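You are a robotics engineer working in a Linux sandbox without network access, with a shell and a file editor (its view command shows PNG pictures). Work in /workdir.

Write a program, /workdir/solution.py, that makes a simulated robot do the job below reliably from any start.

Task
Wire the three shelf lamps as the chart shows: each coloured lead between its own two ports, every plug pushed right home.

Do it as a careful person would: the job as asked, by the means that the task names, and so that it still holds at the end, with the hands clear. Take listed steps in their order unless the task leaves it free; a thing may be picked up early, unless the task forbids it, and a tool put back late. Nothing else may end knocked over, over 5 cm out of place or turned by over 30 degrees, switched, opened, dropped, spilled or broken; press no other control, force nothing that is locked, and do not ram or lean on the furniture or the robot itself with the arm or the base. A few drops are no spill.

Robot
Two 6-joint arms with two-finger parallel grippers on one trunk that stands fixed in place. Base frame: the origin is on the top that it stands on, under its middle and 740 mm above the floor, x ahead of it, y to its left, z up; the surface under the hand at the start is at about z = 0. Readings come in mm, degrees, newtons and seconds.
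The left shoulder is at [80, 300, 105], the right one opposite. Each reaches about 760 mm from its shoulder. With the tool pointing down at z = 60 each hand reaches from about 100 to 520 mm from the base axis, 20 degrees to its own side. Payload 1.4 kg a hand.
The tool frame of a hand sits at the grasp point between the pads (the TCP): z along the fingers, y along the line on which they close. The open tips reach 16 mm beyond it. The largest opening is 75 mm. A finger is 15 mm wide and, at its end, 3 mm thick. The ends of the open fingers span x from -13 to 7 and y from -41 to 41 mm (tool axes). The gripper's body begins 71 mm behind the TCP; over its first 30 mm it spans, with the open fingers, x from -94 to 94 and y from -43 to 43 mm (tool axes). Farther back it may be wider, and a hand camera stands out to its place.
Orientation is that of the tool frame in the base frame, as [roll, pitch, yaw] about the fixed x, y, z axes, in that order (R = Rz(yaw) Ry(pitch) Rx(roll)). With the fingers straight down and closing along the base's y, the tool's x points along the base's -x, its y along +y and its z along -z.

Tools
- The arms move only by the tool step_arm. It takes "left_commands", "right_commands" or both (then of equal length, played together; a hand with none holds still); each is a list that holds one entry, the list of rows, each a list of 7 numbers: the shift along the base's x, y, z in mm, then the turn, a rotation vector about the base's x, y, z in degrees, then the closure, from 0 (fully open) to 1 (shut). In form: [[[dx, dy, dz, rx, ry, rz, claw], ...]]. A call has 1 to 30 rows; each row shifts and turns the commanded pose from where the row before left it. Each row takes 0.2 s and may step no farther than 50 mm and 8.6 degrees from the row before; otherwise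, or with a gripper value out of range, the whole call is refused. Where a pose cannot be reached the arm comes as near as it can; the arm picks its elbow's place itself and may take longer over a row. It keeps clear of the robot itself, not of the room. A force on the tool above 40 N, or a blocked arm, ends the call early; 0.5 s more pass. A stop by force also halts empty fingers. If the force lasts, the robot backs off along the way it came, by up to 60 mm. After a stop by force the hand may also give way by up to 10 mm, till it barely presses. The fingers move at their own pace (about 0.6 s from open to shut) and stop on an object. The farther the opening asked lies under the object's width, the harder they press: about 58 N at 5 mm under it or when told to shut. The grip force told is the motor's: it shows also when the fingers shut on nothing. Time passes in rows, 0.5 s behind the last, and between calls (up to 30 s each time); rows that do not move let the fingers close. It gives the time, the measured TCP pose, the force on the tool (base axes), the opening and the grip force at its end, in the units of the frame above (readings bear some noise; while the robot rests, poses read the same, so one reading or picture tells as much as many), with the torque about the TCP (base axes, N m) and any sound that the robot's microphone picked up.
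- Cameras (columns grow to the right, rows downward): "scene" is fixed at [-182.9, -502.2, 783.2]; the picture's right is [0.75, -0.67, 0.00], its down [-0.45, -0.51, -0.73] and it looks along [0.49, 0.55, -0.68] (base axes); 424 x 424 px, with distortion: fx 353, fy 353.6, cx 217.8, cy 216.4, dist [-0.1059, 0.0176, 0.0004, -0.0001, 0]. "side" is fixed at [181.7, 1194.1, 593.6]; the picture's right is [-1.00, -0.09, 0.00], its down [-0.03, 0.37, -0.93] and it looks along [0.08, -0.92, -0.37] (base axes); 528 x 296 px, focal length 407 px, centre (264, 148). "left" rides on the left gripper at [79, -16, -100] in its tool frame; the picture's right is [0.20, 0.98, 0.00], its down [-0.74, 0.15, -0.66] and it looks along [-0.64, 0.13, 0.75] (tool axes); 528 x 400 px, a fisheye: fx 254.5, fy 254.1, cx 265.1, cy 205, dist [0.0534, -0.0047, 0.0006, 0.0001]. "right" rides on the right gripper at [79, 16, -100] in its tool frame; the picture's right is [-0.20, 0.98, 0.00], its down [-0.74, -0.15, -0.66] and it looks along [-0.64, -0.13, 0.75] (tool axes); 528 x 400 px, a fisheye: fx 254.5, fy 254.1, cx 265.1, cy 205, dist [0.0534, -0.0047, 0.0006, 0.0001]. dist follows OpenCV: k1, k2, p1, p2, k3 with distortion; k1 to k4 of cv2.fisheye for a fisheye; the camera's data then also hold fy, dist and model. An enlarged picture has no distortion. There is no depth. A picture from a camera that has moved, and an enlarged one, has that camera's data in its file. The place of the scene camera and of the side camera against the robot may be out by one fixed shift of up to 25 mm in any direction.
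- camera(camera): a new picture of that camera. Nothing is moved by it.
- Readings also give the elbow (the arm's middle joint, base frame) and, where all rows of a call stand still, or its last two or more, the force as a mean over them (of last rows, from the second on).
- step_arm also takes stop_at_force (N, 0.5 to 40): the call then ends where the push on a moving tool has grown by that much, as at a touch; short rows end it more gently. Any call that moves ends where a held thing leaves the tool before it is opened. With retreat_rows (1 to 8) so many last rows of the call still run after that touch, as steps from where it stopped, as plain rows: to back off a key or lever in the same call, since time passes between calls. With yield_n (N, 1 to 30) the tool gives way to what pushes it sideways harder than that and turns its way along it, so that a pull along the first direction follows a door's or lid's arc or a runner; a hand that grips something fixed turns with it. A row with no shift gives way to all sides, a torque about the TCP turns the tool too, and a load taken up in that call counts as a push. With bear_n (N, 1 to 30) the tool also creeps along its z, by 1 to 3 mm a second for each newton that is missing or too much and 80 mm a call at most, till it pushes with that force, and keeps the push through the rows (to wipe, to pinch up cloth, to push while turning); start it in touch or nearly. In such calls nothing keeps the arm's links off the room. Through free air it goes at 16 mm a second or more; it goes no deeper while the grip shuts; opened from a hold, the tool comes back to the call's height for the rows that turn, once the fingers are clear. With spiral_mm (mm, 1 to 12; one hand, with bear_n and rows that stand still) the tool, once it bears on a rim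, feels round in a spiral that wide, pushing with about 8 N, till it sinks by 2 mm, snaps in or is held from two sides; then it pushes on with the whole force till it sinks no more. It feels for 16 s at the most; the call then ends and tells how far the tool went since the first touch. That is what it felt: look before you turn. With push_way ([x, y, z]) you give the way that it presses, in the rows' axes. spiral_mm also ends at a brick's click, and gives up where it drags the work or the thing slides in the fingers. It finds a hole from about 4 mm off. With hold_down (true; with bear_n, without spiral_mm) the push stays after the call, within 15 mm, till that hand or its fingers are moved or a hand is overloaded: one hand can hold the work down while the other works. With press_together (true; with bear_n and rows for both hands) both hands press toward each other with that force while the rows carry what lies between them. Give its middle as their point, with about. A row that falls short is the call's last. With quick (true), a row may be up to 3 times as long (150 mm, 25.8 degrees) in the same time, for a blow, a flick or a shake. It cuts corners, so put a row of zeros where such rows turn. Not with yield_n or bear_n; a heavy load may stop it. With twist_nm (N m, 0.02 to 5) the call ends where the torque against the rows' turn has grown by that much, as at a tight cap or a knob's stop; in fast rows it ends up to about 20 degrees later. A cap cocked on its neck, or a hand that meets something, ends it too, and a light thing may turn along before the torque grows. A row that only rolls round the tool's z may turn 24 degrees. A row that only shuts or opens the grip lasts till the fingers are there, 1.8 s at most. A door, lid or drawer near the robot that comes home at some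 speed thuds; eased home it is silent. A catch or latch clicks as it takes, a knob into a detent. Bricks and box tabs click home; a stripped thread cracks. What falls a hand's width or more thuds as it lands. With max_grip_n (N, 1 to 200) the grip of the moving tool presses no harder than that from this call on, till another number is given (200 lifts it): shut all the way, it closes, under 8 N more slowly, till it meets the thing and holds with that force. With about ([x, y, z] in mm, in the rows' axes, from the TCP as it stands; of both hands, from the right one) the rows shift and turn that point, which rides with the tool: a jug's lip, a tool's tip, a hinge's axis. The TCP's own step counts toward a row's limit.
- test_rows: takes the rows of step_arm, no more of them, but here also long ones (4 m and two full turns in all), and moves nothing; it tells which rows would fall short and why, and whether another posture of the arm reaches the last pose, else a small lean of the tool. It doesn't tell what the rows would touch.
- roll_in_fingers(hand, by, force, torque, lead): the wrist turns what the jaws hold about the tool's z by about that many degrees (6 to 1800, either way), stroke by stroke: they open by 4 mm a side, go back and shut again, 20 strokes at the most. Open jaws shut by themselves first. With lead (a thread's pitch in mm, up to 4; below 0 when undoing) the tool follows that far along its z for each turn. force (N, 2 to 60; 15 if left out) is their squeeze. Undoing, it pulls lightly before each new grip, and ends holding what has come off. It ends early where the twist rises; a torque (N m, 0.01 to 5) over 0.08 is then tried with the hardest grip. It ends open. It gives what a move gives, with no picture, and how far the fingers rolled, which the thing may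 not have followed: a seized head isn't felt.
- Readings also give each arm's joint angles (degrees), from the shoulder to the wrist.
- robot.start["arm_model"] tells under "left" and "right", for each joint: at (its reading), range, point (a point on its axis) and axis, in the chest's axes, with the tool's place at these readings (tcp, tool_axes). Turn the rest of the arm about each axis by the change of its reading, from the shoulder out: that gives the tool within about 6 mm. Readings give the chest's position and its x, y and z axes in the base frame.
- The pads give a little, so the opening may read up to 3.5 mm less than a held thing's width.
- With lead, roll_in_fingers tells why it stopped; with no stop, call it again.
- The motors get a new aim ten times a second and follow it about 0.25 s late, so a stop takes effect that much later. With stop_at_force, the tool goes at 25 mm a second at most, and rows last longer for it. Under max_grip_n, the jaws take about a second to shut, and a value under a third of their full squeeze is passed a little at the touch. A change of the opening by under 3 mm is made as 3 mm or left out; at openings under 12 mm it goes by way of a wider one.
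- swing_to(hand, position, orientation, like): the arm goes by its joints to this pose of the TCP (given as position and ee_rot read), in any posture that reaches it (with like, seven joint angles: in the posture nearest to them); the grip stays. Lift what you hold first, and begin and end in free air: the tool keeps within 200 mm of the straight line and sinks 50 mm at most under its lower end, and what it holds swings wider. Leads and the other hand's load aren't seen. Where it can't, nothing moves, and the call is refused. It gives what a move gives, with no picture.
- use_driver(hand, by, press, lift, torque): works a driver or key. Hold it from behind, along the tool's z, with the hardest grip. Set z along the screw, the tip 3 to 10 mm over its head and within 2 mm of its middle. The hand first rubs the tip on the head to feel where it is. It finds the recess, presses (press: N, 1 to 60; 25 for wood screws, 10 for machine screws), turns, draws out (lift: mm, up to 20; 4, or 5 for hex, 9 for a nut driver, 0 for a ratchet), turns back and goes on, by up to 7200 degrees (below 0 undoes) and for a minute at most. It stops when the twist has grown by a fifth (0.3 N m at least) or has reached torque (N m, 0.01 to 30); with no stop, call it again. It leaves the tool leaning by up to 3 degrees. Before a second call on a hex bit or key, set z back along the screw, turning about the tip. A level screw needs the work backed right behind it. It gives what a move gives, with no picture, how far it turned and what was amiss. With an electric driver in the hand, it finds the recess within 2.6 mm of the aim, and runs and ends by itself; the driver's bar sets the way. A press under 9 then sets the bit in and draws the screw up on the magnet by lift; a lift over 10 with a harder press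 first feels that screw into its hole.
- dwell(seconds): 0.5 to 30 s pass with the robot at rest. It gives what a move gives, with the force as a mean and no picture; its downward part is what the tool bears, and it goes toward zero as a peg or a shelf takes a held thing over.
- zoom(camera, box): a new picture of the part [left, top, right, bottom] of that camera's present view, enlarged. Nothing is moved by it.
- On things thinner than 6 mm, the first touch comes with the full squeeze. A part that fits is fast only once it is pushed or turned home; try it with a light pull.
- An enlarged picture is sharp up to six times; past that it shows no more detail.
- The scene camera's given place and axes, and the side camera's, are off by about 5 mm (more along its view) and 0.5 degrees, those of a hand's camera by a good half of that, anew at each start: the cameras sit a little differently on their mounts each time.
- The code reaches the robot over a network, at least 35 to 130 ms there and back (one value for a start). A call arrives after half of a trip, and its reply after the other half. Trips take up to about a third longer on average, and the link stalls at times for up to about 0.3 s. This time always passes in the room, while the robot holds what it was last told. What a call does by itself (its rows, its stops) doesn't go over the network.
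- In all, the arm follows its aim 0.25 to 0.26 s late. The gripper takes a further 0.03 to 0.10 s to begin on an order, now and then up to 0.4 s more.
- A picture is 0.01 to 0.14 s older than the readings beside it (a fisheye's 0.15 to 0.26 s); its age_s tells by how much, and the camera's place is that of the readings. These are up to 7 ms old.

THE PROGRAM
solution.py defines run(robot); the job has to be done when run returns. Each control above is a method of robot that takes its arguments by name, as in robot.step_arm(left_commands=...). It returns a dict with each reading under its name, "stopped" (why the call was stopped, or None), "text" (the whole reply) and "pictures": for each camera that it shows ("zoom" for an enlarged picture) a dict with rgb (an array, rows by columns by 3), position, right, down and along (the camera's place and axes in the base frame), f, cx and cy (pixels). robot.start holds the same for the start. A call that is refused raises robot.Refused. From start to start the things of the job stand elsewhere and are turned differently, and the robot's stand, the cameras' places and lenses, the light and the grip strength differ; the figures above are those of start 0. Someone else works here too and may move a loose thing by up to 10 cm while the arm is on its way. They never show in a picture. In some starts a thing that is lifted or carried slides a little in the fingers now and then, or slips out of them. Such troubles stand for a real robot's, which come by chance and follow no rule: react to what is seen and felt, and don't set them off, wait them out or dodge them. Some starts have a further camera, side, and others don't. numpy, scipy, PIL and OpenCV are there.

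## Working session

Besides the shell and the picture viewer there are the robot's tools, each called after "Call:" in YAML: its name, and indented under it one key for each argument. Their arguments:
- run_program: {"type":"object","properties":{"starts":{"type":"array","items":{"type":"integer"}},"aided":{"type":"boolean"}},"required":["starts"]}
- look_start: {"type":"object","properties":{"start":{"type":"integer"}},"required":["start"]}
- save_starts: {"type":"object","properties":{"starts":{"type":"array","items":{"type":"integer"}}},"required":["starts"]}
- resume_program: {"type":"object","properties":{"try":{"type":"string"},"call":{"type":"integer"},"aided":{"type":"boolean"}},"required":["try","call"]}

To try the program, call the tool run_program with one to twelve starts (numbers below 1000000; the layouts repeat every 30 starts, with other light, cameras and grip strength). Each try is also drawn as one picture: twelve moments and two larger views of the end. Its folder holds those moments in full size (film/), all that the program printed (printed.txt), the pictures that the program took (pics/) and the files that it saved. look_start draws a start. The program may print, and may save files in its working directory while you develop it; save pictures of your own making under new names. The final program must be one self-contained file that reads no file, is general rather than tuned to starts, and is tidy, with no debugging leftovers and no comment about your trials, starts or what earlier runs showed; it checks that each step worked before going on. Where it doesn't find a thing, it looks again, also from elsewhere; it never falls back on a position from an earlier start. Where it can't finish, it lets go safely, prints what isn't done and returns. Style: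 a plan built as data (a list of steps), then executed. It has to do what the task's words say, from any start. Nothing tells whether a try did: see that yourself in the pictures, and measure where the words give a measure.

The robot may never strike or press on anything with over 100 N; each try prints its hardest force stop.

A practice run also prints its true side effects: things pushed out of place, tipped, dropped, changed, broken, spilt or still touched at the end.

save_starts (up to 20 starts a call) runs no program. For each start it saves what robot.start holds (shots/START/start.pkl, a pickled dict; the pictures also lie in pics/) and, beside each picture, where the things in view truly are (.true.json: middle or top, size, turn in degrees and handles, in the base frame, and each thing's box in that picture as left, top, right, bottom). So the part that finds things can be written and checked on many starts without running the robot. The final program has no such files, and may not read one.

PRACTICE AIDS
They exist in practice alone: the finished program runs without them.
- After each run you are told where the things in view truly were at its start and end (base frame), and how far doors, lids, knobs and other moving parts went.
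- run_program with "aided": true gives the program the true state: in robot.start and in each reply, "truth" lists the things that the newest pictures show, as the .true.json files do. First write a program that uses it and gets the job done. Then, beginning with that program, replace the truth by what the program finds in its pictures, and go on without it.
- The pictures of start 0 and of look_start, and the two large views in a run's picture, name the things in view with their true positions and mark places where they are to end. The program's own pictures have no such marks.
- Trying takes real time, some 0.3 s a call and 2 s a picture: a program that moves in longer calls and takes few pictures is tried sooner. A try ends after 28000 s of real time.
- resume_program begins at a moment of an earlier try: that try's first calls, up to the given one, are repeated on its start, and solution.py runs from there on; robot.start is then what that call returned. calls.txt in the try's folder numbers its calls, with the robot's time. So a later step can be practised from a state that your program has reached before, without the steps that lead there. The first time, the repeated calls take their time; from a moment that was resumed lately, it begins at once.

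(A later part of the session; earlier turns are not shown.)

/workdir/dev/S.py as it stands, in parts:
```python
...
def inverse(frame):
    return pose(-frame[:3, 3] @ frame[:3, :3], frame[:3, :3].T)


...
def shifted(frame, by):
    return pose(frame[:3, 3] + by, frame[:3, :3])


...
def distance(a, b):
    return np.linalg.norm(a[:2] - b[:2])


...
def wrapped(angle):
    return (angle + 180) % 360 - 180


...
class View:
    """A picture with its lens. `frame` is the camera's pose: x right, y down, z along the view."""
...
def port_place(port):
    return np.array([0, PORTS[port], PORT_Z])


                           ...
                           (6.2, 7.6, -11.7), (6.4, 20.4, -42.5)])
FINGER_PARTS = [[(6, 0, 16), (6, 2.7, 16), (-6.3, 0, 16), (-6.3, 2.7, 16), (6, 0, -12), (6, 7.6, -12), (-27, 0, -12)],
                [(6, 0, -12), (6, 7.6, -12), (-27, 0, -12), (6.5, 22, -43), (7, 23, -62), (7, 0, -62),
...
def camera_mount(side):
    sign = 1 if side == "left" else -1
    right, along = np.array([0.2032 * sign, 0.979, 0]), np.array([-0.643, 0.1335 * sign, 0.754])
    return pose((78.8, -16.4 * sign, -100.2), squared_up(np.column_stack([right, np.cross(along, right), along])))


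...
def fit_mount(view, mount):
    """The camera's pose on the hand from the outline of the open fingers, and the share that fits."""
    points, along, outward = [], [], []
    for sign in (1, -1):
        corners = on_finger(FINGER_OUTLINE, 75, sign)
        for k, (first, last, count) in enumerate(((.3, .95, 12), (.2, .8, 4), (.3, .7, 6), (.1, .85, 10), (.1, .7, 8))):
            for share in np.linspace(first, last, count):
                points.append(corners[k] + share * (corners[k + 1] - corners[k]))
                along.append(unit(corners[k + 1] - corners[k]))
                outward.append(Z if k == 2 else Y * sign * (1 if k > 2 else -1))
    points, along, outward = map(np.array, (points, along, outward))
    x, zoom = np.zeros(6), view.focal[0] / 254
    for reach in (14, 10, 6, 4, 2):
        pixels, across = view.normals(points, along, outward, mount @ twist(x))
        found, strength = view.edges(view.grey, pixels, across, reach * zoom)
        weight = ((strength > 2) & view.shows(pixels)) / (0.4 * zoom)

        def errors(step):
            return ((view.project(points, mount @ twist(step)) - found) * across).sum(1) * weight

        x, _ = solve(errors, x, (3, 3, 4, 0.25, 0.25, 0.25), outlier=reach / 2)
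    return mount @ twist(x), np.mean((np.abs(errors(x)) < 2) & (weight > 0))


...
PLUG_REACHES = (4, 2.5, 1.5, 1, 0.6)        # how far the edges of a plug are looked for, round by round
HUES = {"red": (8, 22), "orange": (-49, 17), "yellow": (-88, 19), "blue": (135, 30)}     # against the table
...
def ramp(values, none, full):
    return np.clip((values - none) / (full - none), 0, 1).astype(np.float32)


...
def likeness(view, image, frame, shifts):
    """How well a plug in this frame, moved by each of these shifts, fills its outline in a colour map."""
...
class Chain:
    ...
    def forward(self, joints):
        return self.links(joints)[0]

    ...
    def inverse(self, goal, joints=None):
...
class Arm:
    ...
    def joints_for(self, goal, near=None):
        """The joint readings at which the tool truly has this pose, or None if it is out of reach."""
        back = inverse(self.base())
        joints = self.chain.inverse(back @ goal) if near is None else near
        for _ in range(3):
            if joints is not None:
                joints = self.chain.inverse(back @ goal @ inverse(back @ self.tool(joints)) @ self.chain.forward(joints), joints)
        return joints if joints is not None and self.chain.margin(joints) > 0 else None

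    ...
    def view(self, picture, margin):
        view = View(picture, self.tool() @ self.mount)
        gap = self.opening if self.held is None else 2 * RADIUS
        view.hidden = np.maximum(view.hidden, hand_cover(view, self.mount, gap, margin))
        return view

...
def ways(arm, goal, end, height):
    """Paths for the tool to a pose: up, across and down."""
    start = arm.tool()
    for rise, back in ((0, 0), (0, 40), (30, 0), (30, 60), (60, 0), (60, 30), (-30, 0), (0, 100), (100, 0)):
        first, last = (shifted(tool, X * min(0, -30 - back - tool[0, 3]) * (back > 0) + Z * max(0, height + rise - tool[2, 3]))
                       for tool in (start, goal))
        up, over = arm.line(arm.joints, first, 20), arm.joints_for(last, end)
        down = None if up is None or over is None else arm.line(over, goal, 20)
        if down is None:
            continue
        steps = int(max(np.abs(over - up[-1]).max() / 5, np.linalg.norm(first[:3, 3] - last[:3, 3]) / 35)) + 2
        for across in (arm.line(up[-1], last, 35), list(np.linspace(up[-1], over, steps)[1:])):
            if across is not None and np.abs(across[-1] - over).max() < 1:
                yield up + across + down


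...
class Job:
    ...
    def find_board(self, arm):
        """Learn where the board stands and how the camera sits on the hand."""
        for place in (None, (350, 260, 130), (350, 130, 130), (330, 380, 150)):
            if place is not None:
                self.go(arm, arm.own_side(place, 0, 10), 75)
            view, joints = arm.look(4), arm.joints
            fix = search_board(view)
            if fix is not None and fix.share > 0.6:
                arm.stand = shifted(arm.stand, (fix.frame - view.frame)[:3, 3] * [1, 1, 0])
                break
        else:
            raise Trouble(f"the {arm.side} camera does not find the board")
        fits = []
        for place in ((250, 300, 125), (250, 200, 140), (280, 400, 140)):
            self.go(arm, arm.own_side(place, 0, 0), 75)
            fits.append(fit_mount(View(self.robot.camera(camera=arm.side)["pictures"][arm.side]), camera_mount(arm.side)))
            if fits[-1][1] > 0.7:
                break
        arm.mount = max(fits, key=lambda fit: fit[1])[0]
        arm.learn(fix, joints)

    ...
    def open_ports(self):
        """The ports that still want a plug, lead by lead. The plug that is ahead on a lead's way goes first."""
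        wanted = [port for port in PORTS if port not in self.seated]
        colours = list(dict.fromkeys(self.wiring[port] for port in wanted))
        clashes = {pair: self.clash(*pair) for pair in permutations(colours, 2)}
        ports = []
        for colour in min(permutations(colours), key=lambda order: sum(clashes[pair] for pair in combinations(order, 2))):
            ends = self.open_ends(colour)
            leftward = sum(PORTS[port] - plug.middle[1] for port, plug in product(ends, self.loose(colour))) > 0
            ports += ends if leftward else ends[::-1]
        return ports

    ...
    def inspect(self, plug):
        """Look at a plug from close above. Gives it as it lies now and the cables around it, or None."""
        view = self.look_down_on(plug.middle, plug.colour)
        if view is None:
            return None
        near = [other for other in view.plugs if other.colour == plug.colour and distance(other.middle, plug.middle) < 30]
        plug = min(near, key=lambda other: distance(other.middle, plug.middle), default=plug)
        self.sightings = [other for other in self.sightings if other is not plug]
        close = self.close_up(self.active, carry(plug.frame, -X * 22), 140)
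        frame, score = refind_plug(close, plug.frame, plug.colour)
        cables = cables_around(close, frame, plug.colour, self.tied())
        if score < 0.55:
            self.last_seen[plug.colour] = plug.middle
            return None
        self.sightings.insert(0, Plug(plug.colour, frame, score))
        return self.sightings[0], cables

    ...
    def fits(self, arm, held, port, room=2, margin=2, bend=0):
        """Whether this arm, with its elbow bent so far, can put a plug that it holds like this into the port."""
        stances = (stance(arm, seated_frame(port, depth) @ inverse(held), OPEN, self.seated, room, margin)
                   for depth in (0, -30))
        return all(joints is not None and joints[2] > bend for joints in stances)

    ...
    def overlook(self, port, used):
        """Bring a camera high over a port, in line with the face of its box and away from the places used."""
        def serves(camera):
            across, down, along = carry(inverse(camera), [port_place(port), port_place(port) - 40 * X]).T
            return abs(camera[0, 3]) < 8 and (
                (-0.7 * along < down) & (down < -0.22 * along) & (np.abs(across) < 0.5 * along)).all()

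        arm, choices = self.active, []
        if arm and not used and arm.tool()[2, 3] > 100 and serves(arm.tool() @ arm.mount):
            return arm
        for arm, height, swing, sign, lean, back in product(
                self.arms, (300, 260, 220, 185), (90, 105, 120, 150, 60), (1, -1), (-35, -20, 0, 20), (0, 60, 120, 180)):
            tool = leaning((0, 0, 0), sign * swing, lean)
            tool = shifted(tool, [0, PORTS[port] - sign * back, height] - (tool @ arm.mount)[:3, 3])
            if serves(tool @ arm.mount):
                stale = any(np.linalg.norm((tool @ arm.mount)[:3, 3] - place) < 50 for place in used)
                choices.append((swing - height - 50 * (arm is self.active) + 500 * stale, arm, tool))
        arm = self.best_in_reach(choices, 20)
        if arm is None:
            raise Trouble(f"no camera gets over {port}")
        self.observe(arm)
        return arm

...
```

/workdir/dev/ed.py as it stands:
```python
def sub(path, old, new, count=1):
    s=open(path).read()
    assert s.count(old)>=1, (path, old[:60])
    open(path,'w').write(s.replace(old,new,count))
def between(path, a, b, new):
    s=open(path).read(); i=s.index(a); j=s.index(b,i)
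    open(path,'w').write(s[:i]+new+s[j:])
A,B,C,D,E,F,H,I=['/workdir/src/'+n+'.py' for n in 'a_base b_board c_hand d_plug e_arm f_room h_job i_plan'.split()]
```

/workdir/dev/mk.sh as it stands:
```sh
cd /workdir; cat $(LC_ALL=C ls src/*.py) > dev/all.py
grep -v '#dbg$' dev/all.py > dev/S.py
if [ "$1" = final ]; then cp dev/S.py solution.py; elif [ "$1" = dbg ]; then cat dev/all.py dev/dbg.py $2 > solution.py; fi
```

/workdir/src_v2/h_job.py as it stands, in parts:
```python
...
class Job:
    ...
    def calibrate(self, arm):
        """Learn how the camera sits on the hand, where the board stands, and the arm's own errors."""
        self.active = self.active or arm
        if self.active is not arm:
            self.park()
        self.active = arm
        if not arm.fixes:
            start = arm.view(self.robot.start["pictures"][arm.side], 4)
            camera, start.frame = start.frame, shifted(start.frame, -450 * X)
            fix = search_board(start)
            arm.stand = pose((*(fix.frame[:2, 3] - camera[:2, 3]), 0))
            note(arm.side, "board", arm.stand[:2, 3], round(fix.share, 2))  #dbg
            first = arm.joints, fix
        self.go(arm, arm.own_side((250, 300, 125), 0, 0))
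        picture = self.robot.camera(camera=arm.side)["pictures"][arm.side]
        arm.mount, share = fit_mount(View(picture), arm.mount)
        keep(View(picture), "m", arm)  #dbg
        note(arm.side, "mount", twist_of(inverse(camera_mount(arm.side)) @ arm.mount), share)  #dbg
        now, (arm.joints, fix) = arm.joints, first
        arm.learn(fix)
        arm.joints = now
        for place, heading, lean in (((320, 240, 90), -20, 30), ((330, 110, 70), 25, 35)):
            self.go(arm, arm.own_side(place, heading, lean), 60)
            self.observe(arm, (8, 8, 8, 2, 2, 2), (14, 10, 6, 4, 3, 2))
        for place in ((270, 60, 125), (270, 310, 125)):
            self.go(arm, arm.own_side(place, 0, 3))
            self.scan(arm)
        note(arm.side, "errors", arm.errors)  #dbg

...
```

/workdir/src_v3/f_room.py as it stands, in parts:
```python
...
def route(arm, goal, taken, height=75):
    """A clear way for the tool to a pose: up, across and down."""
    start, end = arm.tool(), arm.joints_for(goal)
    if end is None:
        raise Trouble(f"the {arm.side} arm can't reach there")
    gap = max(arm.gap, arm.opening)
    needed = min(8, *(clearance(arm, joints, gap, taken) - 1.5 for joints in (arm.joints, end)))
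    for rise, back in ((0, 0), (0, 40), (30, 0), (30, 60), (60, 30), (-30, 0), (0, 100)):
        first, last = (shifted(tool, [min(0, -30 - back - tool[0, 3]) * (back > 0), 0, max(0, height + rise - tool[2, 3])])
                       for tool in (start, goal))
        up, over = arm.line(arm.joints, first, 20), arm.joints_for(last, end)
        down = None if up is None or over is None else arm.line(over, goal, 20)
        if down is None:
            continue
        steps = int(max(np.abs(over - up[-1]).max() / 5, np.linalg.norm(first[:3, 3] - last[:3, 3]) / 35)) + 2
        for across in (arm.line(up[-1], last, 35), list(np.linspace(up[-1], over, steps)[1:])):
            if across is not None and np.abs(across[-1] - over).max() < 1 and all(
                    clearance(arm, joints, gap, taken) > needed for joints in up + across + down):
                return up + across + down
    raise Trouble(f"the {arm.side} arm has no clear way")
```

```bash
cd /workdir; cat src/d_plug.py; awk 'length>120{print FILENAME": "FNR": "length}' dev/S.py
```

```text
# ---------------------------------------------------------------- the plugs
# A plug's frame lies in the middle of its body's front face, with x toward the tip.

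BODY, RADIUS, BARREL, SLEEVE = 26.0, 6.4, 10.0, 10.0
AXIS_Z = 6.5
PLUG_REACHES = (4, 2.5, 1.5, 1, 0.6)        # how far the edges of a plug are looked for, round by round
HUES = {"red": (8, 22), "orange": (-49, 17), "yellow": (-88, 19), "blue": (135, 30)}     # against the table
COLOURS = [*HUES, "black"]


class Plug:
    def __init__(self, colour, frame, score):
        self.colour, self.frame, self.score = colour, frame, score

    @property
    def middle(self):
        return middle_of(self.frame)


def lying(place, heading):
    return pose((place[0], place[1], AXIS_Z), turn(Z * heading))


def middle_of(frame):
    return carry(frame, -X * BODY / 2)


def crosses(eye, points, back, front, radius):
    """Whether the rays from the eye through these points meet a cylinder on the plug's axis."""
    rays = points - eye
    slope = rays[:, 1:] / np.where(np.abs(rays[:, :1]) < 1e-6, 1e-6, rays[:, :1])
    x = np.clip(eye[0] - slope @ eye[1:] / (slope ** 2).sum(1), back, front)
    return np.linalg.norm(eye[1:] + (x - eye[0])[:, None] * slope, axis=1) < radius


def plug_outline(eye):
    """The outline of body and sleeve from this place in the plug's frame, as in board_outline."""
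    sideways = unit(np.cross(X, eye))
    toward = np.cross(sideways, X)
    x = np.r_[np.linspace(-1.5, 2 - BODY, 10), -BODY - np.linspace(2, 9, 5)][:, None]
    radius = np.interp(-x, (BODY - 1, BODY, BODY + SLEEVE), (RADIUS, 4.0, 2.8))
    tilt = np.minimum(radius / (eye @ toward), 0.99)
    angles = np.radians(np.arange(0, 360, 12))[:, None]
    radial = np.cos(angles) * sideways + np.sin(angles) * toward
    parts = []
    for sign, end, rounding in ((1, 0, 0.4), (-1, -BODY, 1.0)):
        outward = sign * sideways * np.sqrt(1 - tilt ** 2) + toward * tilt
        parts.append(np.hstack([X * x + radius * outward, X + 0 * x, outward]))
        core, along = X * (end - sign * rounding) + radial * (RADIUS - rounding), np.cross(X, radial)
        outward = unit(np.cross(along, core - eye))
        outward *= np.sign((outward * (radial + sign * X)).sum(1, keepdims=True))
        on_rim = np.minimum((outward * radial).sum(1), sign * outward[:, 0]) >= 0
        parts.append(np.hstack([core + rounding * outward, along, outward])[on_rim])
    points, along, outward = np.split(np.vstack(parts), 3, axis=1)
    clear = ~np.any([crosses(eye, points + 0.8 * outward, *part) for part in (
        (0.3 - BODY, -0.3, RADIUS), (-BODY - SLEEVE, -BODY, 3.4), (-BODY - 30, -BODY - SLEEVE, 3), (0, BARREL, 3))], 0)
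    return points[clear], along[clear], outward[clear]


def tints(rgb):
    """Redness and blueness against green, and brightness, all as logarithms."""
    red, green, blue = np.moveaxis(np.log(rgb + 3), -1, 0)
    return np.stack([1.5 * (red - green), blue - green, green], -1)


def ramp(values, none, full):
    return np.clip((values - none) / (full - none), 0, 1).astype(np.float32)


def table_grid(view, z, pitch):
    """The places in front of the board that the picture shows well enough, and their pixels."""
    eye = view.frame[:3, 3]
    x, y = np.meshgrid(np.arange(-420, -5, pitch), eye[1] + np.arange(-400, 400, pitch))
    places = np.stack([x, y, 0 * x + z], -1)
    pixels = view.project(places)
    good = view.shows(pixels) & (np.abs(y) < 630) & (view.scale(places) > 0.6) & (unit(eye - places)[..., 2] > 0.2)
    return places[good], pixels[good]


def colour_maps(view, table):
    """For each colour of lead, how far every pixel may be of it, and how far it surely is.

    The two differ under a cable that crosses it, and for black, which is hard to tell from its
    shadow. A gleam is a pale streak in a strong colour, and is given the colour around it.
    """
    tint = tints(cv2.GaussianBlur(view.rgb, (0, 0), 0.8)) - table
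    scale = view.focal[0] / max(100, 1.2 * view.frame[2, 3])

    def closed(image, width):
        return cv2.morphologyEx(image, cv2.MORPH_CLOSE, np.ones((2 * int(width * scale / 2) + 1,) * 2, np.uint8))

    chroma, darkness = tint[..., :2], closed(tint[..., 2], 24) - tint[..., 2]
    strength = np.linalg.norm(chroma, axis=2)
    gleam = (closed(strength, 8) > np.maximum(strength + 0.08, 0.7)) & (strength > 0.15)
    gleam &= closed(tint[..., 2], 8) - tint[..., 2] < 0.1
    around = cv2.GaussianBlur(np.dstack([chroma, 1 + 0 * strength]) * strength[..., None] ** 4, (0, 0), 2 * scale)
    chroma = np.where(gleam[..., None], around[..., :2] / (around[..., 2:] + 1e-6), chroma)
    strength, hue = np.linalg.norm(chroma, axis=2), np.degrees(np.arctan2(chroma[..., 1], chroma[..., 0]))
    maps = {colour: np.dstack([ramp(strength, 0.3, 0.6) * ramp(np.abs(wrapped(hue - middle)), width + 5, width - 5)] * 2)
            for colour, (middle, width) in HUES.items()}
    cool, grey = ramp(cv2.GaussianBlur(chroma @ np.array([-0.56, 0.83]), (0, 0), 1.0), 0, 0.1), ramp(strength, 0.75, 0.55)
    dark = grey * ramp(darkness + 0.25 * cool * ramp(darkness, 0.2, 0.5), 0.55, 0.9)
    dark = np.maximum(dark, closed(dark, 6) * cool * grey)
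    maps["black"] = np.dstack([dark * (0.85 + 0.15 * cool), dark * (0.3 + 0.7 * cool)])
    for colour in COLOURS:
        crossing = cv2.dilate(np.max([maps[other][..., 1] for other in COLOURS if other != colour], 0), None)
        maps[colour][..., 0] = np.maximum(maps[colour][..., 0], 0.9 * crossing * closed(maps[colour][..., 1], 9))
    return maps


def table_tint(view):
    _, pixels = table_grid(view, 0, 6)
    tint = tints(view.rgb[tuple(pixels.round().astype(int).T[::-1])])
    return np.median(tint[tint[:, 2] >= np.median(tint[:, 2])], 0)


def likeness(view, image, frame, shifts):
    """How well a plug in this frame, moved by each of these shifts, fills its outline in a colour map."""
    eye = carry(inverse(frame), view.frame[:3, 3])
    points, _, outward = plug_outline(eye)
    tail, nose = X * np.linspace(-BODY - 3, -BODY - 16, 8)[:, None], X * np.linspace(3, 16, 8)[:, None]
    tail, nose = (line[~crosses(eye, line, -BODY, 0, RADIUS + 1)] for line in (tail, nose))
    probes = np.vstack([points - 1.8 * outward, tail, points + 2.2 * outward, nose])
    inside = np.arange(len(probes)) < len(points) + len(tail)
    pixels = view.project(carry(frame, probes) + shifts[:, None])
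    values, seen = view.sample(image, pixels), view.shows(pixels)
    means = [(values[..., k] * seen)[:, part].sum(1) / np.maximum(seen[:, part].sum(1), 0.8 * part.sum())
             for k, part in enumerate((inside, ~inside))]
    return means[0] - means[1]


def find_plugs(view, colours):
    """The plugs of these colours that lie on the table in this picture."""
    places, pixels = table_grid(view, AXIS_Z, 2)
    rows, columns = pixels.round().astype(int).T[::-1]
    found, maps = [], view.maps
    for colour in colours:
        mask = (cv2.GaussianBlur(maps[colour][..., 0], (0, 0), 1.0) > 0.4).astype(np.uint8)
        depth = cv2.distanceTransform(mask, cv2.DIST_L2, 5)[rows, columns] / view.scale(places)
        left = np.flatnonzero((depth > 3.6) & (depth < 12))
        for _ in range(12):
            if not len(left):
                break
            seed = places[left[np.abs(depth[left] - 6.5).argmin()]]
            near = np.linalg.norm(places[left] - seed, axis=1) < 24
            shifts, left = places[left[near]] - seed, left[~near]
            trials = []
            for heading in range(0, 360, 10):
                frame = lying(seed, heading) @ pose(X * BODY / 2)
                scores = likeness(view, maps[colour], frame, shifts)
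                trials.append((scores.max(), shifted(frame, shifts[scores.argmax()])))
            score, frame = max(trials, key=lambda trial: trial[0])
            whole = carry(frame, [(BARREL, 0, 0), (-BODY - SLEEVE - 6, 0, 0), (-BODY / 2, 0, 0)])
            if score > 0.55 and view.shows(view.project(whole)).all():
                better, _ = fit_plug(view, frame, colour, (2, 2, 0.01, 0.01, 0.01, 5), (1.5, 1.5, 1))
                refit = likeness(view, maps[colour], better, np.zeros((1, 3)))[0]
                found.append(Plug(colour, better if refit > score - 0.08 else frame, max(score, refit)))
    plugs = []
    for plug in sorted(found, key=lambda plug: -plug.score):
        if plug.score > 0.62 and all(distance(plug.middle, other.middle) > (20 if other.colour == plug.colour else 9)
                                     for other in plugs):
            plugs.append(plug)
    return plugs


def refind_plug(view, guess, colour):
    """The frame of a lying plug that is expected close to this one, and how well it shows there."""
    shifts = np.array([(x, y, 0) for x in np.arange(-6, 6.1, 1.5) for y in np.arange(-6, 6.1, 1.5)])
    trials = []
    for angle in (0, -5, 5, -10, 10):
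        frame = guess @ pose(-X * BODY / 2, turn(Z * angle)) @ pose(X * BODY / 2)
        scores = likeness(view, view.maps[colour], frame, shifts) - 0.01 * np.linalg.norm(shifts, axis=1) - 0.003 * abs(angle)
        trials.append((scores.max(), shifted(frame, shifts[scores.argmax()])))
    score, frame = max(trials, key=lambda trial: trial[0])
    better, _ = fit_plug(view, frame, colour, (2, 2, 0.01, 0.01, 0.01, 5), (1.5, 1, 0.6))
    refit = likeness(view, view.maps[colour], better, np.zeros((1, 3)))[0]
    return better if refit > score - 0.08 else frame, max(score, refit)


def fit_plug(view, guess, colour, spread, reaches=PLUG_REACHES):
    """The plug's frame from its outline, and the share of the outline that fits."""
    x, share = np.zeros(6), 0
    image = tints(cv2.GaussianBlur(view.rgb, (0, 0), 0.5 + view.scale(guess[:3, 3]) / 8))
    for reach in reaches:
        plug = guess @ twist(x)
        camera = inverse(plug) @ view.frame
        scale = view.scale(plug[:3, 3])
        inner = view.project(np.array([(along, side, 0) for along in np.linspace(-5, 5 - BODY, 6)
                                       for side in (-3, 0, 3)]), camera)
        points, along, outward = plug_outline(camera[:3, 3])
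        pixels, across = view.normals(points, along, outward, camera)
        keep = view.shows(pixels)
        if keep.sum() < 8 or view.shows(inner).sum() < 3:
            return plug, 0
        own = np.median(view.sample(image, inner)[view.shows(inner)], 0)
        unlike = np.linalg.norm((image - own) * [1, 1, 0.6 if colour == "black" else 0.1], axis=2).astype(np.float32)
        points, across = points[keep], across[keep]
        found, strength = view.edges(unlike, pixels[keep], across, max(1.5, reach * scale))
        weight = (strength > 0.02) / (0.15 * scale + 0.3)

        def errors(step):
            return ((view.project(points, inverse(guess @ twist(step)) @ view.frame) - found) * across).sum(1) * weight

        x, _ = solve(errors, x, spread, outlier=1 + reach)
        share = np.mean((np.abs(errors(x)) < 2) & (weight > 0))
    return guess @ twist(x), share


def fit_near_plug(view, guess, colour, spread):
    """As fit_plug, for a plug at the fingers, which is seen from behind and may be tilted.

    The lit back of a black plug hardly shows, which looks like a tilt; so that needs more to speak for it.
    """
    doubt, trials = 3 if colour == "black" else 1, []
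    for (rise, tilt), reaches in product(((0, 0), (-3, 0), (2, 10), (4, 20), (0, -10)), (PLUG_REACHES[2:], PLUG_REACHES)):
        start = guess @ pose((-BODY / 2, 0, rise), turn(Y * tilt)) @ pose(X * BODY / 2)
        frame, share = fit_plug(view, start, colour, np.divide(spread, (1, 1, 1, 1, doubt, 1)), reaches)
        change = twist_of(pose(X * BODY / 2) @ inverse(guess) @ frame @ pose(-X * BODY / 2))
        trials.append((share - np.linalg.norm(change * [0.02, 0.01, 0.01, 0, 0.012 * doubt, 0.005]), frame, share))
        if trials[-1][0] > 0.88:
            break
    return max(trials, key=lambda trial: trial[0])[1:]


def seated_frame(port, depth=0.0):
    return pose(port_place(port) + X * depth)


def stand_out(view, port, colour):
    """How far a plug stands out of its port in a picture from straight above, or None if it isn't there.

    The plug's rear rim is measured against the front edges of the board.
    """
    for reach in (3, 1.5, 1):
        points, along, outward = board_outline(view.frame[:3, 3])
        near = (np.abs(points - port_place(port))[:, :2] < (5, 35)).all(1) & (along[:, 1] > 0.5) & (outward[:, 0] < -0.5)
        if near.any():
            pixels, across = view.normals(points[near], along[near], outward[near])
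            scale = view.scale(points[near])
            found, strength = view.edges(view.root, pixels, across, reach * scale.mean())
            misses = (((found - pixels) * across).sum(1) / scale)[view.shows(pixels) & (strength > 0.1)]
            view.frame = shifted(view.frame, X * (np.median(misses) if len(misses) > 3 else 0))
    cover = port_place(port) + [(x, y, RADIUS) for x in (-5, 40) for y in (-15, 15)]
    cv2.fillConvexPoly(view.hidden, cv2.convexHull(np.clip(view.project(cover), -3000, 3000).astype(np.int32)), 1)
    shifts = np.array([(x, y, 0) for x in np.arange(-10, 1.1) for y in np.arange(-9, 9.1)])
    scores = likeness(view, view.maps[colour], seated_frame(port), shifts) + 0.002 * shifts[:, 0]
    frame, share = fit_plug(view, shifted(seated_frame(port), shifts[scores.argmax()]), colour,
                            (3, 1, 0.3, 0.01, 0.5, 2), (3, 1.5, 1, 0.6))
    view.fit = frame, scores.max(), share  #dbg
    return -frame[0, 3] if scores.max() > 0.35 else None


# ---------------------------------------------------------------- the cables

AROUND = np.stack(np.meshgrid(np.arange(-82, 26), np.arange(-56, 57), -2), -1)[:, :, 0].astype(float)
HOOP_HEIGHTS = (0, 10, 20, 30, 40)


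def cable_mask(view, colour, places, width=3):
    pixels, eye = view.project(places), view.frame[:3, 3]
    mask = (view.sample(view.maps[colour][..., 1], pixels) > 0.5) & view.shows(pixels)
    if colour == "black":
        mask &= eye[0] + (places[..., 0] - eye[0]) * eye[2] / (eye[2] - places[..., 2]) < -3
    return cv2.morphologyEx(mask.astype(np.uint8), cv2.MORPH_OPEN, np.ones((width, width), np.uint8)) > 0


def cables_around(view, frame, colour, tied):
    """Which of the places AROUND a plug have a cable lying on them, and which may have one in the air.

    The leads that are tied to a port stand off the table, and one picture doesn't tell how far.
    """
    eye = carry(inverse(frame), view.frame[:3, 3])
    low, high = np.zeros((2, *AROUND.shape[:2]), bool)
    for height in HOOP_HEIGHTS if tied else (0,):
        places = AROUND + Z * height
        body, tail, barrel = (crosses(eye, places.reshape(-1, 3), *part).reshape(low.shape) for part in (
            (-BODY - 2, 2, RADIUS + 2), (-BODY - 60, -BODY, 8), (0, BARREL + 3, 4.5)))
        for other in COLOURS:
            mask = cable_mask(view, other, carry(frame, places))
            mask &= ~(body | tail | barrel) if other == colour else True
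            mask &= ~(barrel | body & (colour == "blue")) if other == "black" else True
            mask = cv2.morphologyEx(mask.astype(np.uint8), cv2.MORPH_OPEN, np.ones((3, 3), np.uint8)) > 0
            low |= mask & (height == 0)
            high |= mask & (other in tied)
    return low, high


def ways_out(frame, cables, side):
    """Shifts that take a plug, once raked to this side, out from under the cables around it, the shortest first."""
    taken = np.any(cables, 0) | (carry(frame, AROUND)[..., 0] > 0)
    space = cv2.distanceTransform(np.uint8(~taken), cv2.DIST_L2, 5)
    axis = X * np.linspace(-BODY, BARREL, 10)[:, None] + Y * side
    for length, bearing in [(0, 0), *product(range(15, 46, 5), (90, -90, 180, 120, -120, 150, -150))]:
        shift = turn(Z * bearing) @ X * length
        columns, rows = (np.clip(axis + shift, AROUND[0, 0], AROUND[-1, -1]) - AROUND[0, 0])[:, :2].astype(int).T
        if space[rows, columns].min() > (11 if length else 8):
            yield frame[:3, :3] @ shift


def cable_on_top(view, frame, colour, tied):
    """Whether a lead that is tied to a port lies over this plug. Blue in the shade looks black."""
    others = tied - {colour} - ({"black"} if colour == "blue" else set())
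    places = np.stack(np.meshgrid(np.arange(4 - BODY, BARREL, 0.5), np.arange(-4, 4.1, 0.5), RADIUS - 1), -1)[:, :, 0]
    on_body = places[..., 0] < -2
    on_barrel = (np.abs(places[..., 1]) < 2.5) & ~on_body
    return any((cable_mask(view, other, carry(frame, places - 3 * Z * on_barrel[..., None]), 5)
                & (on_body | on_barrel & (other != "black"))).sum() > 30 for other in others)


def pulls(view, colour, spot, tail, tied):
    """Ways to move the plug at a spot into the open by its cable, the best first.

    Each is a frame on a free stretch of the cable and a shift that keeps clear of the tied leads.
    If the plug's frame is known, as `tail`, stretches come first that an arc from its rear runs into.
    """
    corner = np.array([spot[0] - 200, spot[1] - 200, 0])
    grid = corner + np.stack(np.meshgrid(np.arange(400), np.arange(400), 2.5, indexing="ij"), -1)[:, :, 0]
    own = cable_mask(view, colour, grid, 2)
    depth = cv2.distanceTransform(np.uint8(own), cv2.DIST_L2, 5)
    barred = np.any([grid[..., 0] > -30] + [cable_mask(view, other, grid + Z * height, 2)
                                            for other in tied - {colour} for height in HOOP_HEIGHTS[:4]], 0)
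    taken = np.any([barred] + [cable_mask(view, other, grid, 2) for other in COLOURS if other != colour], 0)
    way, space, room = (cv2.distanceTransform(np.uint8(~mask), cv2.DIST_L2, 5)
                        for mask in (barred, taken, taken | (depth > 4.5) | ~view.shows(view.project(grid))))

    def at(image, place):
        return image[tuple(np.clip(place - corner, 0, 399).astype(int)[:2])]

    costs = np.linalg.norm((grid - spot)[..., :2], axis=2) + 8 * np.maximum(0, 18 - room)
    costs[(depth < 1.5) | (room < 9)] = np.inf
    found = []
    for _ in range(16):
        cost, best = costs.min(), np.unravel_index(costs.argmin(), costs.shape)
        if np.isinf(cost):
            break
        away = np.linalg.norm(grid - grid[best], axis=2)
        costs[away < 12] = np.inf
        points = grid[(away < 10) & own]
        sizes, axes = np.linalg.eigh(np.cov(points[:, :2].T))
        if sizes[1] < max(18, 5 * sizes[0]):
            continue
        frame = lying(points.mean(0), np.degrees(np.arctan2(axes[1, 1], axes[0, 1])))
        place = frame[:3, 3] * [1, 1, 0]
        if tail is not None:
            back, side, _ = carry(inverse(tail), place) + X * (BODY + SLEEVE)
            bend = np.degrees(np.arctan2(-side, -back))
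            cost += abs(bend) + abs(wrapped(2 * (heading_of(frame) - heading_of(tail) - 2 * bend)))
        for bearing, length in product(range(0, 360, 30), (40, 60, 80)):
            shift = turn(Z * bearing) @ X * length
            trail = (place + shift - spot) * [1, 1, 0]
            gain = np.linalg.norm(trail) - distance(place, spot)
            if gain > 25 and all(at(way, place + share * shift) > 9 for share in np.linspace(0, 1, 12)):
                landing = spot + unit(trail) * gain
                total = 0.3 * cost - 3 * min(at(space, landing), 30) + 25 * unit(trail)[0] + max(0, -220 - landing[0])
                found.append((total, frame, shift))
    return [pull[1:] for pull in sorted(found, key=lambda pull: pull[0])]


def hoop_depth(ports, place):
    """How far a place lies inside the hoop that a lead is likely to make between two ports."""
    a, b = (port_place(port)[:2] for port in ports)
    t = np.linspace(0, 1, 25)[:, None]
    curve = a + (b - a) * t * t * (3 - 2 * t) - X[:2] * (45 + (720 - 1.1 * distance(a, b)) * t * (1 - t))
    return cv2.pointPolygonTest(np.float32([a, *curve, b]), place[:2].tolist(), True)
dev/S.py: 510: 121
dev/S.py: 512: 122
dev/S.py: 583: 126
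dev/S.py: 626: 122
dev/S.py: 647: 121
dev/S.py: 892: 129
dev/S.py: 1069: 127
dev/S.py: 1314: 122
dev/S.py: 1372: 122
dev/S.py: 1385: 122
dev/S.py: 1698: 121
```

```bash
cd /workdir/dev; cat > e71.py <<'EOF'
from ed import *
sub(C, '''        for k, (first, last, count) in enumerate(((.3, .95, 12), (.2, .8, 4), (.3, .7, 6), (.1, .85, 10), (.1, .7, 8))):
''', '''        for k, (first, last, count) in enumerate(FINGER_STRETCHES):
''')
sub(C, '''FINGER_PARTS = [''', '''FINGER_STRETCHES = ((0.3, 0.95, 12), (0.2, 0.8, 4), (0.3, 0.7, 6), (0.1, 0.85, 10), (0.1, 0.7, 8))    # from, to, points
FINGER_PARTS = [''')
sub(D, '''    maps = {colour: np.dstack([ramp(strength, 0.3, 0.6) * ramp(np.abs(wrapped(hue - middle)), width + 5, width - 5)] * 2)
            for colour, (middle, width) in HUES.items()}
    cool, grey = ramp(cv2.GaussianBlur(chroma @ np.array([-0.56, 0.83]), (0, 0), 1.0), 0, 0.1), ramp(strength, 0.75, 0.55)
''', '''    vivid, grey = ramp(strength, 0.3, 0.6), ramp(strength, 0.75, 0.55)
    maps = {colour: np.dstack([vivid * ramp(np.abs(wrapped(hue - middle)), width + 5, width - 5)] * 2)
            for colour, (middle, width) in HUES.items()}
    cool = ramp(cv2.GaussianBlur(chroma @ np.array([-0.56, 0.83]), (0, 0), 1.0), 0, 0.1)
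''')
sub(D, '''        scores = likeness(view, view.maps[colour], frame, shifts) - 0.01 * np.linalg.norm(shifts, axis=1) - 0.003 * abs(angle)
''', '''        scores = likeness(view, view.maps[colour], frame, shifts)
        scores = scores - 0.01 * np.linalg.norm(shifts, axis=1) - 0.003 * abs(angle)
''')
sub(D, '''    for (rise, tilt), reaches in product(((0, 0), (-3, 0), (2, 10), (4, 20), (0, -10)), (PLUG_REACHES[2:], PLUG_REACHES)):
''', '''    postures = ((0, 0), (-3, 0), (2, 10), (4, 20), (0, -10))
    for (rise, tilt), reaches in product(postures, (PLUG_REACHES[2:], PLUG_REACHES)):
''')
sub(D, '''        near = (np.abs(points - port_place(port))[:, :2] < (5, 35)).all(1) & (along[:, 1] > 0.5) & (outward[:, 0] < -0.5)
''', '''        near = (np.abs(points - port_place(port))[:, :2] < (5, 35)).all(1)
        near &= (along[:, 1] > 0.5) & (outward[:, 0] < -0.5)
''')
sub(E, '''                joints = self.chain.inverse(back @ goal @ inverse(back @ self.tool(joints)) @ self.chain.forward(joints), joints)
''', '''                error = inverse(back @ self.tool(joints)) @ self.chain.forward(joints)
                joints = self.chain.inverse(back @ goal @ error, joints)
''')
sub(F, '''        first, last = (shifted(tool, X * min(0, -30 - back - tool[0, 3]) * (back > 0) + Z * max(0, height + rise - tool[2, 3]))
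                       for tool in (start, goal))
''', '''        first, last = (shifted(tool, [min(0, -30 - back - tool[0, 3]) * (back > 0), 0,
                                      max(0, height + rise - tool[2, 3])]) for tool in (start, goal))
''')
sub(H, '''            fits.append(fit_mount(View(self.robot.camera(camera=arm.side)["pictures"][arm.side]), camera_mount(arm.side)))
''', '''            picture = self.robot.camera(camera=arm.side)["pictures"][arm.side]
            fits.append(fit_mount(View(picture), camera_mount(arm.side)))
''')
sub(H, '''        ports = []
        for colour in min(permutations(colours), key=lambda order: sum(clashes[pair] for pair in combinations(order, 2))):
''', '''        best = min(permutations(colours), key=lambda order: sum(clashes[pair] for pair in combinations(order, 2)))
        ports = []
        for colour in best:
''')
sub(H, '''        near = [other for other in view.plugs if other.colour == plug.colour and distance(other.middle, plug.middle) < 30]
''', '''        near = [other for other in view.plugs
                if other.colour == plug.colour and distance(other.middle, plug.middle) < 30]
''')
sub(H, '''        for arm, height, swing, sign, lean, back in product(
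                self.arms, (300, 260, 220, 185), (90, 105, 120, 150, 60), (1, -1), (-35, -20, 0, 20), (0, 60, 120, 180)):
''', '''        for arm, height, swing, sign, lean, back in product(self.arms, (300, 260, 220, 185), (90, 105, 120, 150, 60),
                                                            (1, -1), (-35, -20, 0, 20), (0, 60, 120, 180)):
''')
EOF
python e71.py; cd ..; sh dev/mk.sh dbg; cd dev; python undef.py S.py; awk 'length>120{print FNR": "length": "$0}' S.py
```

```text
unused local hue colour_maps
unused local vivid colour_maps
unused local values likeness
unused local seen likeness
unused local share stand_out
unused local other clearance
unused local arms grasps
unused local bends grasps
unused local slopes press
unused top {'run', '_'}
long lines 0 lines 1819
```

Call:
run_program:
  starts: [53,54,56,57,58,59]
  aided: true

```text
start 53: the program ran to its end; ended at 666 s after 358 calls; force stops 0; side effects: none; picture: runs/029_start53/film.png
truly, at the start (base frame, mm): red lead middle [217.0, 132.0, 3.0]; red barrel plug middle [339.0, 110.0, 7.0], turned -122.0 degrees; red barrel plug middle [290.0, 35.0, 7.0], turned -121.0 degrees; blue lead middle [203.0, 256.0, 3.0]; blue barrel plug middle [318.0, 299.0, 7.0], turned -86.0 degrees; blue barrel plug middle [316.0, 222.0, 7.0], turned -86.0 degrees; yellow lead middle [253.0, -274.0, 3.0]; yellow barrel plug middle [375.0, -258.0, 7.0], turned -104.0 degrees; yellow barrel plug middle [353.0, -345.0, 7.0], turned -104.0 degrees; black lead middle [262.0, -135.0, 3.0]; black barrel plug middle [375.0, -87.0, 7.0], turned -89.0 degrees; black barrel plug middle [377.0, -177.0, 7.0], turned -89.0 degrees; orange lead middle [263.0, 5.0, 3.0]; orange barrel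 plug middle [375.0, 56.0, 7.0], turned -87.0 degrees; orange barrel plug middle [379.0, -34.0, 7.0], turned -87.0 degrees; wiring chart middle [637.0, 90.0, 178.0], turned -90.0 degrees
truly, at the end (base frame, mm): red lead middle [327.0, 277.0, 18.0]; red barrel plug middle [427.0, 360.0, 34.0], turned -90.0 degrees; red barrel plug middle [427.0, 267.0, 34.0], turned -90.0 degrees; blue lead middle [322.0, 129.0, 17.0]; blue barrel plug middle [427.0, 223.0, 34.0], turned -90.0 degrees; blue barrel plug middle [427.0, 25.0, 34.0], turned -90.0 degrees; yellow lead middle [325.0, -127.0, 18.0]; yellow barrel plug middle [427.0, -15.0, 34.0], turned -90.0 degrees; yellow barrel plug middle [427.0, -200.0, 34.0], turned -91.0 degrees; black lead middle [319.0, 33.0, 15.0]; black barrel plug middle [427.0, 125.0, 34.0], turned -90.0 degrees; black barrel plug middle [427.0, -55.0, 33.0], turned -91.0 degrees; orange lead middle [329.0, -187.0, 15.0]; orange barrel plug middle [427.0, -95.0, 34.0], turned -90.0 degrees; orange barrel plug middle [427.0, -315.0, 33.0], turned -91.0 degrees; wiring chart middle [637.0, 90.0, 178.0], turned -90.0 degrees
All ten plugs are in their ports and right home.

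start 54: the program ran to its end; ended at 762 s after 424 calls; force stops 0; side effects: none; picture: runs/029_start54/film.png
truly, at the start (base frame, mm): red lead middle [268.0, 11.0, 3.0]; red barrel plug middle [349.0, 103.0, 7.0], turned -63.0 degrees; red barrel plug middle [390.0, 23.0, 7.0], turned -63.0 degrees; blue lead middle [147.0, 137.0, 3.0]; blue barrel plug middle [264.0, 174.0, 7.0], turned -94.0 degrees; blue barrel plug middle [258.0, 84.0, 7.0], turned -94.0 degrees; yellow lead middle [260.0, -343.0, 3.0]; yellow barrel plug middle [379.0, -317.0, 7.0], turned -101.0 degrees; yellow barrel plug middle [366.0, -407.0, 7.0], turned -100.0 degrees; black lead middle [196.0, -263.0, 4.0]; black barrel plug middle [300.0, -196.0, 7.0], turned -78.0 degrees; black barrel plug middle [316.0, -284.0, 7.0], turned -81.0 degrees; orange lead middle [235.0, -167.0, 6.0]; orange barrel plug middle [306.0, -71.0, 7.0], turned -56.0 degrees; orange barrel plug middle [356.0, -145.0, 7.0], turned -57.0 degrees; wiring chart middle [655.0, -119.0, 178.0], turned -90.0 degrees
truly, at the end (base frame, mm): red lead middle [373.0, 169.0, 39.0]; red barrel plug middle [427.0, 260.0, 34.0], turned -90.0 degrees; red barrel plug middle [427.0, 167.0, 34.0], turned -90.0 degrees; blue lead middle [321.0, 24.0, 16.0]; blue barrel plug middle [427.0, 123.0, 34.0], turned -90.0 degrees; blue barrel plug middle [427.0, -75.0, 34.0], turned -90.0 degrees; yellow lead middle [324.0, -225.0, 17.0]; yellow barrel plug middle [427.0, -115.0, 34.0], turned -90.0 degrees; yellow barrel plug middle [427.0, -300.0, 33.0], turned -90.0 degrees; black lead middle [323.0, -79.0, 16.0]; black barrel plug middle [427.0, 25.0, 34.0], turned -90.0 degrees; black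 barrel plug middle [427.0, -155.0, 34.0], turned -90.0 degrees; orange lead middle [342.0, -269.0, 20.0]; orange barrel plug middle [427.0, -195.0, 34.0], turned -91.0 degrees; orange barrel plug middle [427.0, -415.0, 33.0], turned -91.0 degrees; wiring chart middle [655.0, -119.0, 178.0], turned -90.0 degrees
Could not put a blue plug into dimmer out: the blue plug did not go into dimmer out.
All ten plugs are in their ports and right home.

start 56: the program ran to its end; ended at 671 s after 357 calls; force stops 0; side effects: none; picture: runs/029_start56/film.png
truly, at the start (base frame, mm): red lead middle [217.0, 186.0, 4.0]; red barrel plug middle [340.0, 179.0, 6.0], turned -113.0 degrees; red barrel plug middle [302.0, 99.0, 7.0], turned -113.0 degrees; blue lead middle [189.0, 290.0, 4.0]; blue barrel plug middle [304.0, 347.0, 6.0], turned -83.0 degrees; blue barrel plug middle [298.0, 264.0, 6.0], turned -77.0 degrees; yellow lead middle [266.0, -190.0, 3.0]; yellow barrel plug middle [381.0, -148.0, 7.0], turned -91.0 degrees; yellow barrel plug middle [379.0, -238.0, 7.0], turned -91.0 degrees; black lead middle [205.0, -146.0, 4.0]; black barrel plug middle [318.0, -98.0, 7.0], turned -88.0 degrees; black barrel plug middle [320.0, -187.0, 6.0], turned -88.0 degrees; orange lead middle [269.0, 18.0, 3.0]; orange barrel plug middle [389.0, 41.0, 7.0], turned -101.0 degrees; orange barrel plug middle [373.0, -47.0, 7.0], turned -101.0 degrees; wiring chart middle [636.0, 108.0, 178.0], turned -89.0 degrees
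truly, at the end (base frame, mm): red lead middle [339.0, 275.0, 23.0]; red barrel plug middle [427.0, 360.0, 34.0], turned 90.0 degrees; red barrel plug middle [427.0, 267.0, 34.0], turned 90.0 degrees; blue lead middle [324.0, 138.0, 16.0]; blue barrel plug middle [427.0, 223.0, 34.0], turned -90.0 degrees; blue barrel plug middle [427.0, 25.0, 34.0], turned -91.0 degrees; yellow lead middle [324.0, -124.0, 16.0]; yellow barrel plug middle [427.0, -15.0, 34.0], turned -90.0 degrees; yellow barrel plug middle [427.0, -200.0, 34.0], turned -91.0 degrees; black lead middle [323.0, 20.0, 16.0]; black barrel plug middle [427.0, 125.0, 34.0], turned -90.0 degrees; black barrel plug middle [427.0, -55.0, 34.0], turned -90.0 degrees; orange lead middle [341.0, -173.0, 22.0]; orange barrel plug middle [427.0, -95.0, 34.0], turned -91.0 degrees; orange barrel plug middle [427.0, -315.0, 34.0], turned -91.0 degrees; wiring chart middle [636.0, 108.0, 178.0], turned -89.0 degrees
All ten plugs are in their ports and right home.

start 57: the program ran to its end; ended at 786 s after 421 calls; force stops 0; side effects: none; picture: runs/029_start57/film.png
truly, at the start (base frame, mm): red lead middle [255.0, 200.0, 3.0]; red barrel plug middle [361.0, 261.0, 7.0], turned -82.0 degrees; red barrel plug middle [374.0, 172.0, 7.0], turned -82.0 degrees; blue lead middle [274.0, 373.0, 3.0]; blue barrel plug middle [394.0, 395.0, 7.0], turned -101.0 degrees; blue barrel plug middle [377.0, 307.0, 7.0], turned -101.0 degrees; yellow lead middle [248.0, -294.0, 3.0]; yellow barrel plug middle [370.0, -287.0, 7.0], turned -109.0 degrees; yellow barrel plug middle [341.0, -373.0, 7.0], turned -109.0 degrees; black lead middle [157.0, -98.0, 3.0]; black barrel plug middle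 [273.0, -60.0, 7.0], turned -93.0 degrees; black barrel plug middle [268.0, -150.0, 7.0], turned -93.0 degrees; orange lead middle [264.0, 59.0, 3.0]; orange barrel plug middle [387.0, 56.0, 7.0], turned -113.0 degrees; orange barrel plug middle [351.0, -27.0, 7.0], turned -113.0 degrees; wiring chart middle [638.0, -26.0, 178.0], turned -86.0 degrees
truly, at the end (base frame, mm): red lead middle [319.0, 292.0, 17.0]; red barrel plug middle [427.0, 360.0, 34.0], turned -90.0 degrees; red barrel plug middle [427.0, 267.0, 34.0], turned -90.0 degrees; blue lead middle [327.0, 145.0, 18.0]; blue barrel plug middle [427.0, 223.0, 34.0], turned -90.0 degrees; blue barrel plug middle [427.0, 25.0, 34.0], turned -90.0 degrees; yellow lead middle [320.0, -106.0, 16.0]; yellow barrel plug middle [427.0, -15.0, 34.0], turned -91.0 degrees; yellow barrel plug middle [427.0, -200.0, 34.0], turned -91.0 degrees; black lead middle [322.0, 26.0, 24.0]; black barrel plug middle [427.0, -55.0, 34.0], turned 90.0 degrees; black barrel plug middle [427.0, 125.0, 34.0], turned -90.0 degrees; orange lead middle [326.0, -202.0, 15.0]; orange barrel plug middle [427.0, -95.0, 34.0], turned -89.0 degrees; orange barrel plug middle [427.0, -315.0, 34.0], turned -91.0 degrees
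Could not put a black plug into splitter 2: the fingers did not shut on the black plug alone.
Could not put a yellow plug into splitter 1: another cable lies over the yellow plug.
All ten plugs are in their ports and right home.

start 58: the program ran to its end; ended at 880 s after 486 calls; force stops 0; side effects: none; picture: runs/029_start58/film.png
truly, at the start (base frame, mm): red lead middle [272.0, 289.0, 3.0]; red barrel plug middle [392.0, 263.0, 7.0], turned -124.0 degrees; red barrel plug middle [342.0, 188.0, 7.0], turned -124.0 degrees; blue lead middle [191.0, 209.0, 3.0]; blue barrel plug middle [254.0, 314.0, 7.0], turned -53.0 degrees; blue barrel plug middle [309.0, 243.0, 7.0], turned -52.0 degrees; yellow lead middle [257.0, -274.0, 3.0]; yellow barrel plug middle [330.0, -176.0, 7.0], turned -59.0 degrees; yellow barrel plug middle [377.0, -253.0, 7.0], turned -59.0 degrees; black lead middle [136.0, -12.0, 4.0]; black barrel plug middle [246.0, 41.0, 6.0], turned -85.0 degrees; black barrel plug middle [253.0, -47.0, 7.0], turned -85.0 degrees; orange lead middle [222.0, 38.0, 3.0]; orange barrel plug middle [329.0, 97.0, 7.0], turned -83.0 degrees; orange barrel plug middle [340.0, 7.0, 7.0], turned -83.0 degrees; wiring chart middle [648.0, 108.0, 178.0], turned -88.0 degrees
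truly, at the end (base frame, mm): red lead middle [315.0, 361.0, 16.0]; red barrel plug middle [427.0, 410.0, 34.0], turned -90.0 degrees; red barrel plug middle [427.0, 317.0, 34.0], turned -90.0 degrees; blue lead middle [347.0, 165.0, 19.0]; blue barrel plug middle [427.0, 75.0, 34.0], turned -91.0 degrees; blue barrel plug middle [427.0, 273.0, 34.0], turned -89.0 degrees; yellow lead middle [386.0, -99.0, 21.0]; yellow barrel plug middle [427.0, -150.0, 34.0], turned -90.0 degrees; yellow barrel plug middle [427.0, 35.0, 34.0], turned -91.0 degrees; black lead middle [324.0, 66.0, 18.0]; black barrel plug middle [427.0, 175.0, 34.0], turned -89.0 degrees; black barrel plug middle [427.0, -5.0, 33.0], turned -89.0 degrees; orange lead middle [346.0, -131.0, 15.0]; orange barrel plug middle [427.0, -45.0, 34.0], turned -91.0 degrees; orange barrel plug middle [426.0, -266.0, 34.0], turned -88.0 degrees; wiring chart middle [648.0, 108.0, 178.0], turned -88.0 degrees
All ten plugs are in their ports and right home.

start 59: the program ran to its end; ended at 634 s after 353 calls; force stops 0; side effects: none; picture: runs/029_start59/film.png
truly, at the start (base frame, mm): red lead middle [216.0, 225.0, 3.0]; red barrel plug middle [338.0, 232.0, 7.0], turned -108.0 degrees; red barrel plug middle [311.0, 147.0, 7.0], turned -108.0 degrees; blue lead middle [205.0, 399.0, 3.0]; blue barrel plug middle [328.0, 395.0, 7.0], turned -113.0 degrees; blue barrel plug middle [292.0, 313.0, 7.0], turned -113.0 degrees; yellow lead middle [267.0, -377.0, 3.0]; yellow barrel plug middle [354.0, -290.0, 7.0], turned -67.0 degrees; yellow barrel plug middle [390.0, -373.0, 7.0], turned -67.0 degrees; black lead middle [274.0, -159.0, 5.0]; black barrel plug middle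 [395.0, -135.0, 7.0], turned -96.0 degrees; black barrel plug middle [379.0, -221.0, 7.0], turned -101.0 degrees; orange lead middle [228.0, -58.0, 4.0]; orange barrel plug middle [318.0, 35.0, 7.0], turned -63.0 degrees; orange barrel plug middle [340.0, -47.0, 6.0], turned -59.0 degrees; wiring chart middle [631.0, 47.0, 178.0], turned -89.0 degrees
truly, at the end (base frame, mm): red lead middle [314.0, 311.0, 17.0]; red barrel plug middle [427.0, 360.0, 34.0], turned -90.0 degrees; red barrel plug middle [427.0, 267.0, 34.0], turned -90.0 degrees; blue lead middle [321.0, 124.0, 16.0]; blue barrel plug middle [427.0, 223.0, 34.0], turned -90.0 degrees; blue barrel plug middle [427.0, 25.0, 34.0], turned -90.0 degrees; yellow lead middle [320.0, -106.0, 16.0]; yellow barrel plug middle [427.0, -15.0, 34.0], turned -90.0 degrees; yellow barrel plug middle [427.0, -200.0, 34.0], turned -90.0 degrees; black lead middle [325.0, 17.0, 15.0]; black barrel plug middle [427.0, 125.0, 34.0], turned -90.0 degrees; black barrel plug middle [427.0, -55.0, 34.0], turned -89.0 degrees; orange lead middle [336.0, -178.0, 19.0]; orange barrel plug middle [427.0, -95.0, 34.0], turned -90.0 degrees; orange barrel plug middle [427.0, -315.0, 34.0], turned -92.0 degrees; wiring chart middle [631.0, 47.0, 178.0], turned -89.0 degrees
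All ten plugs are in their ports and right home.
```

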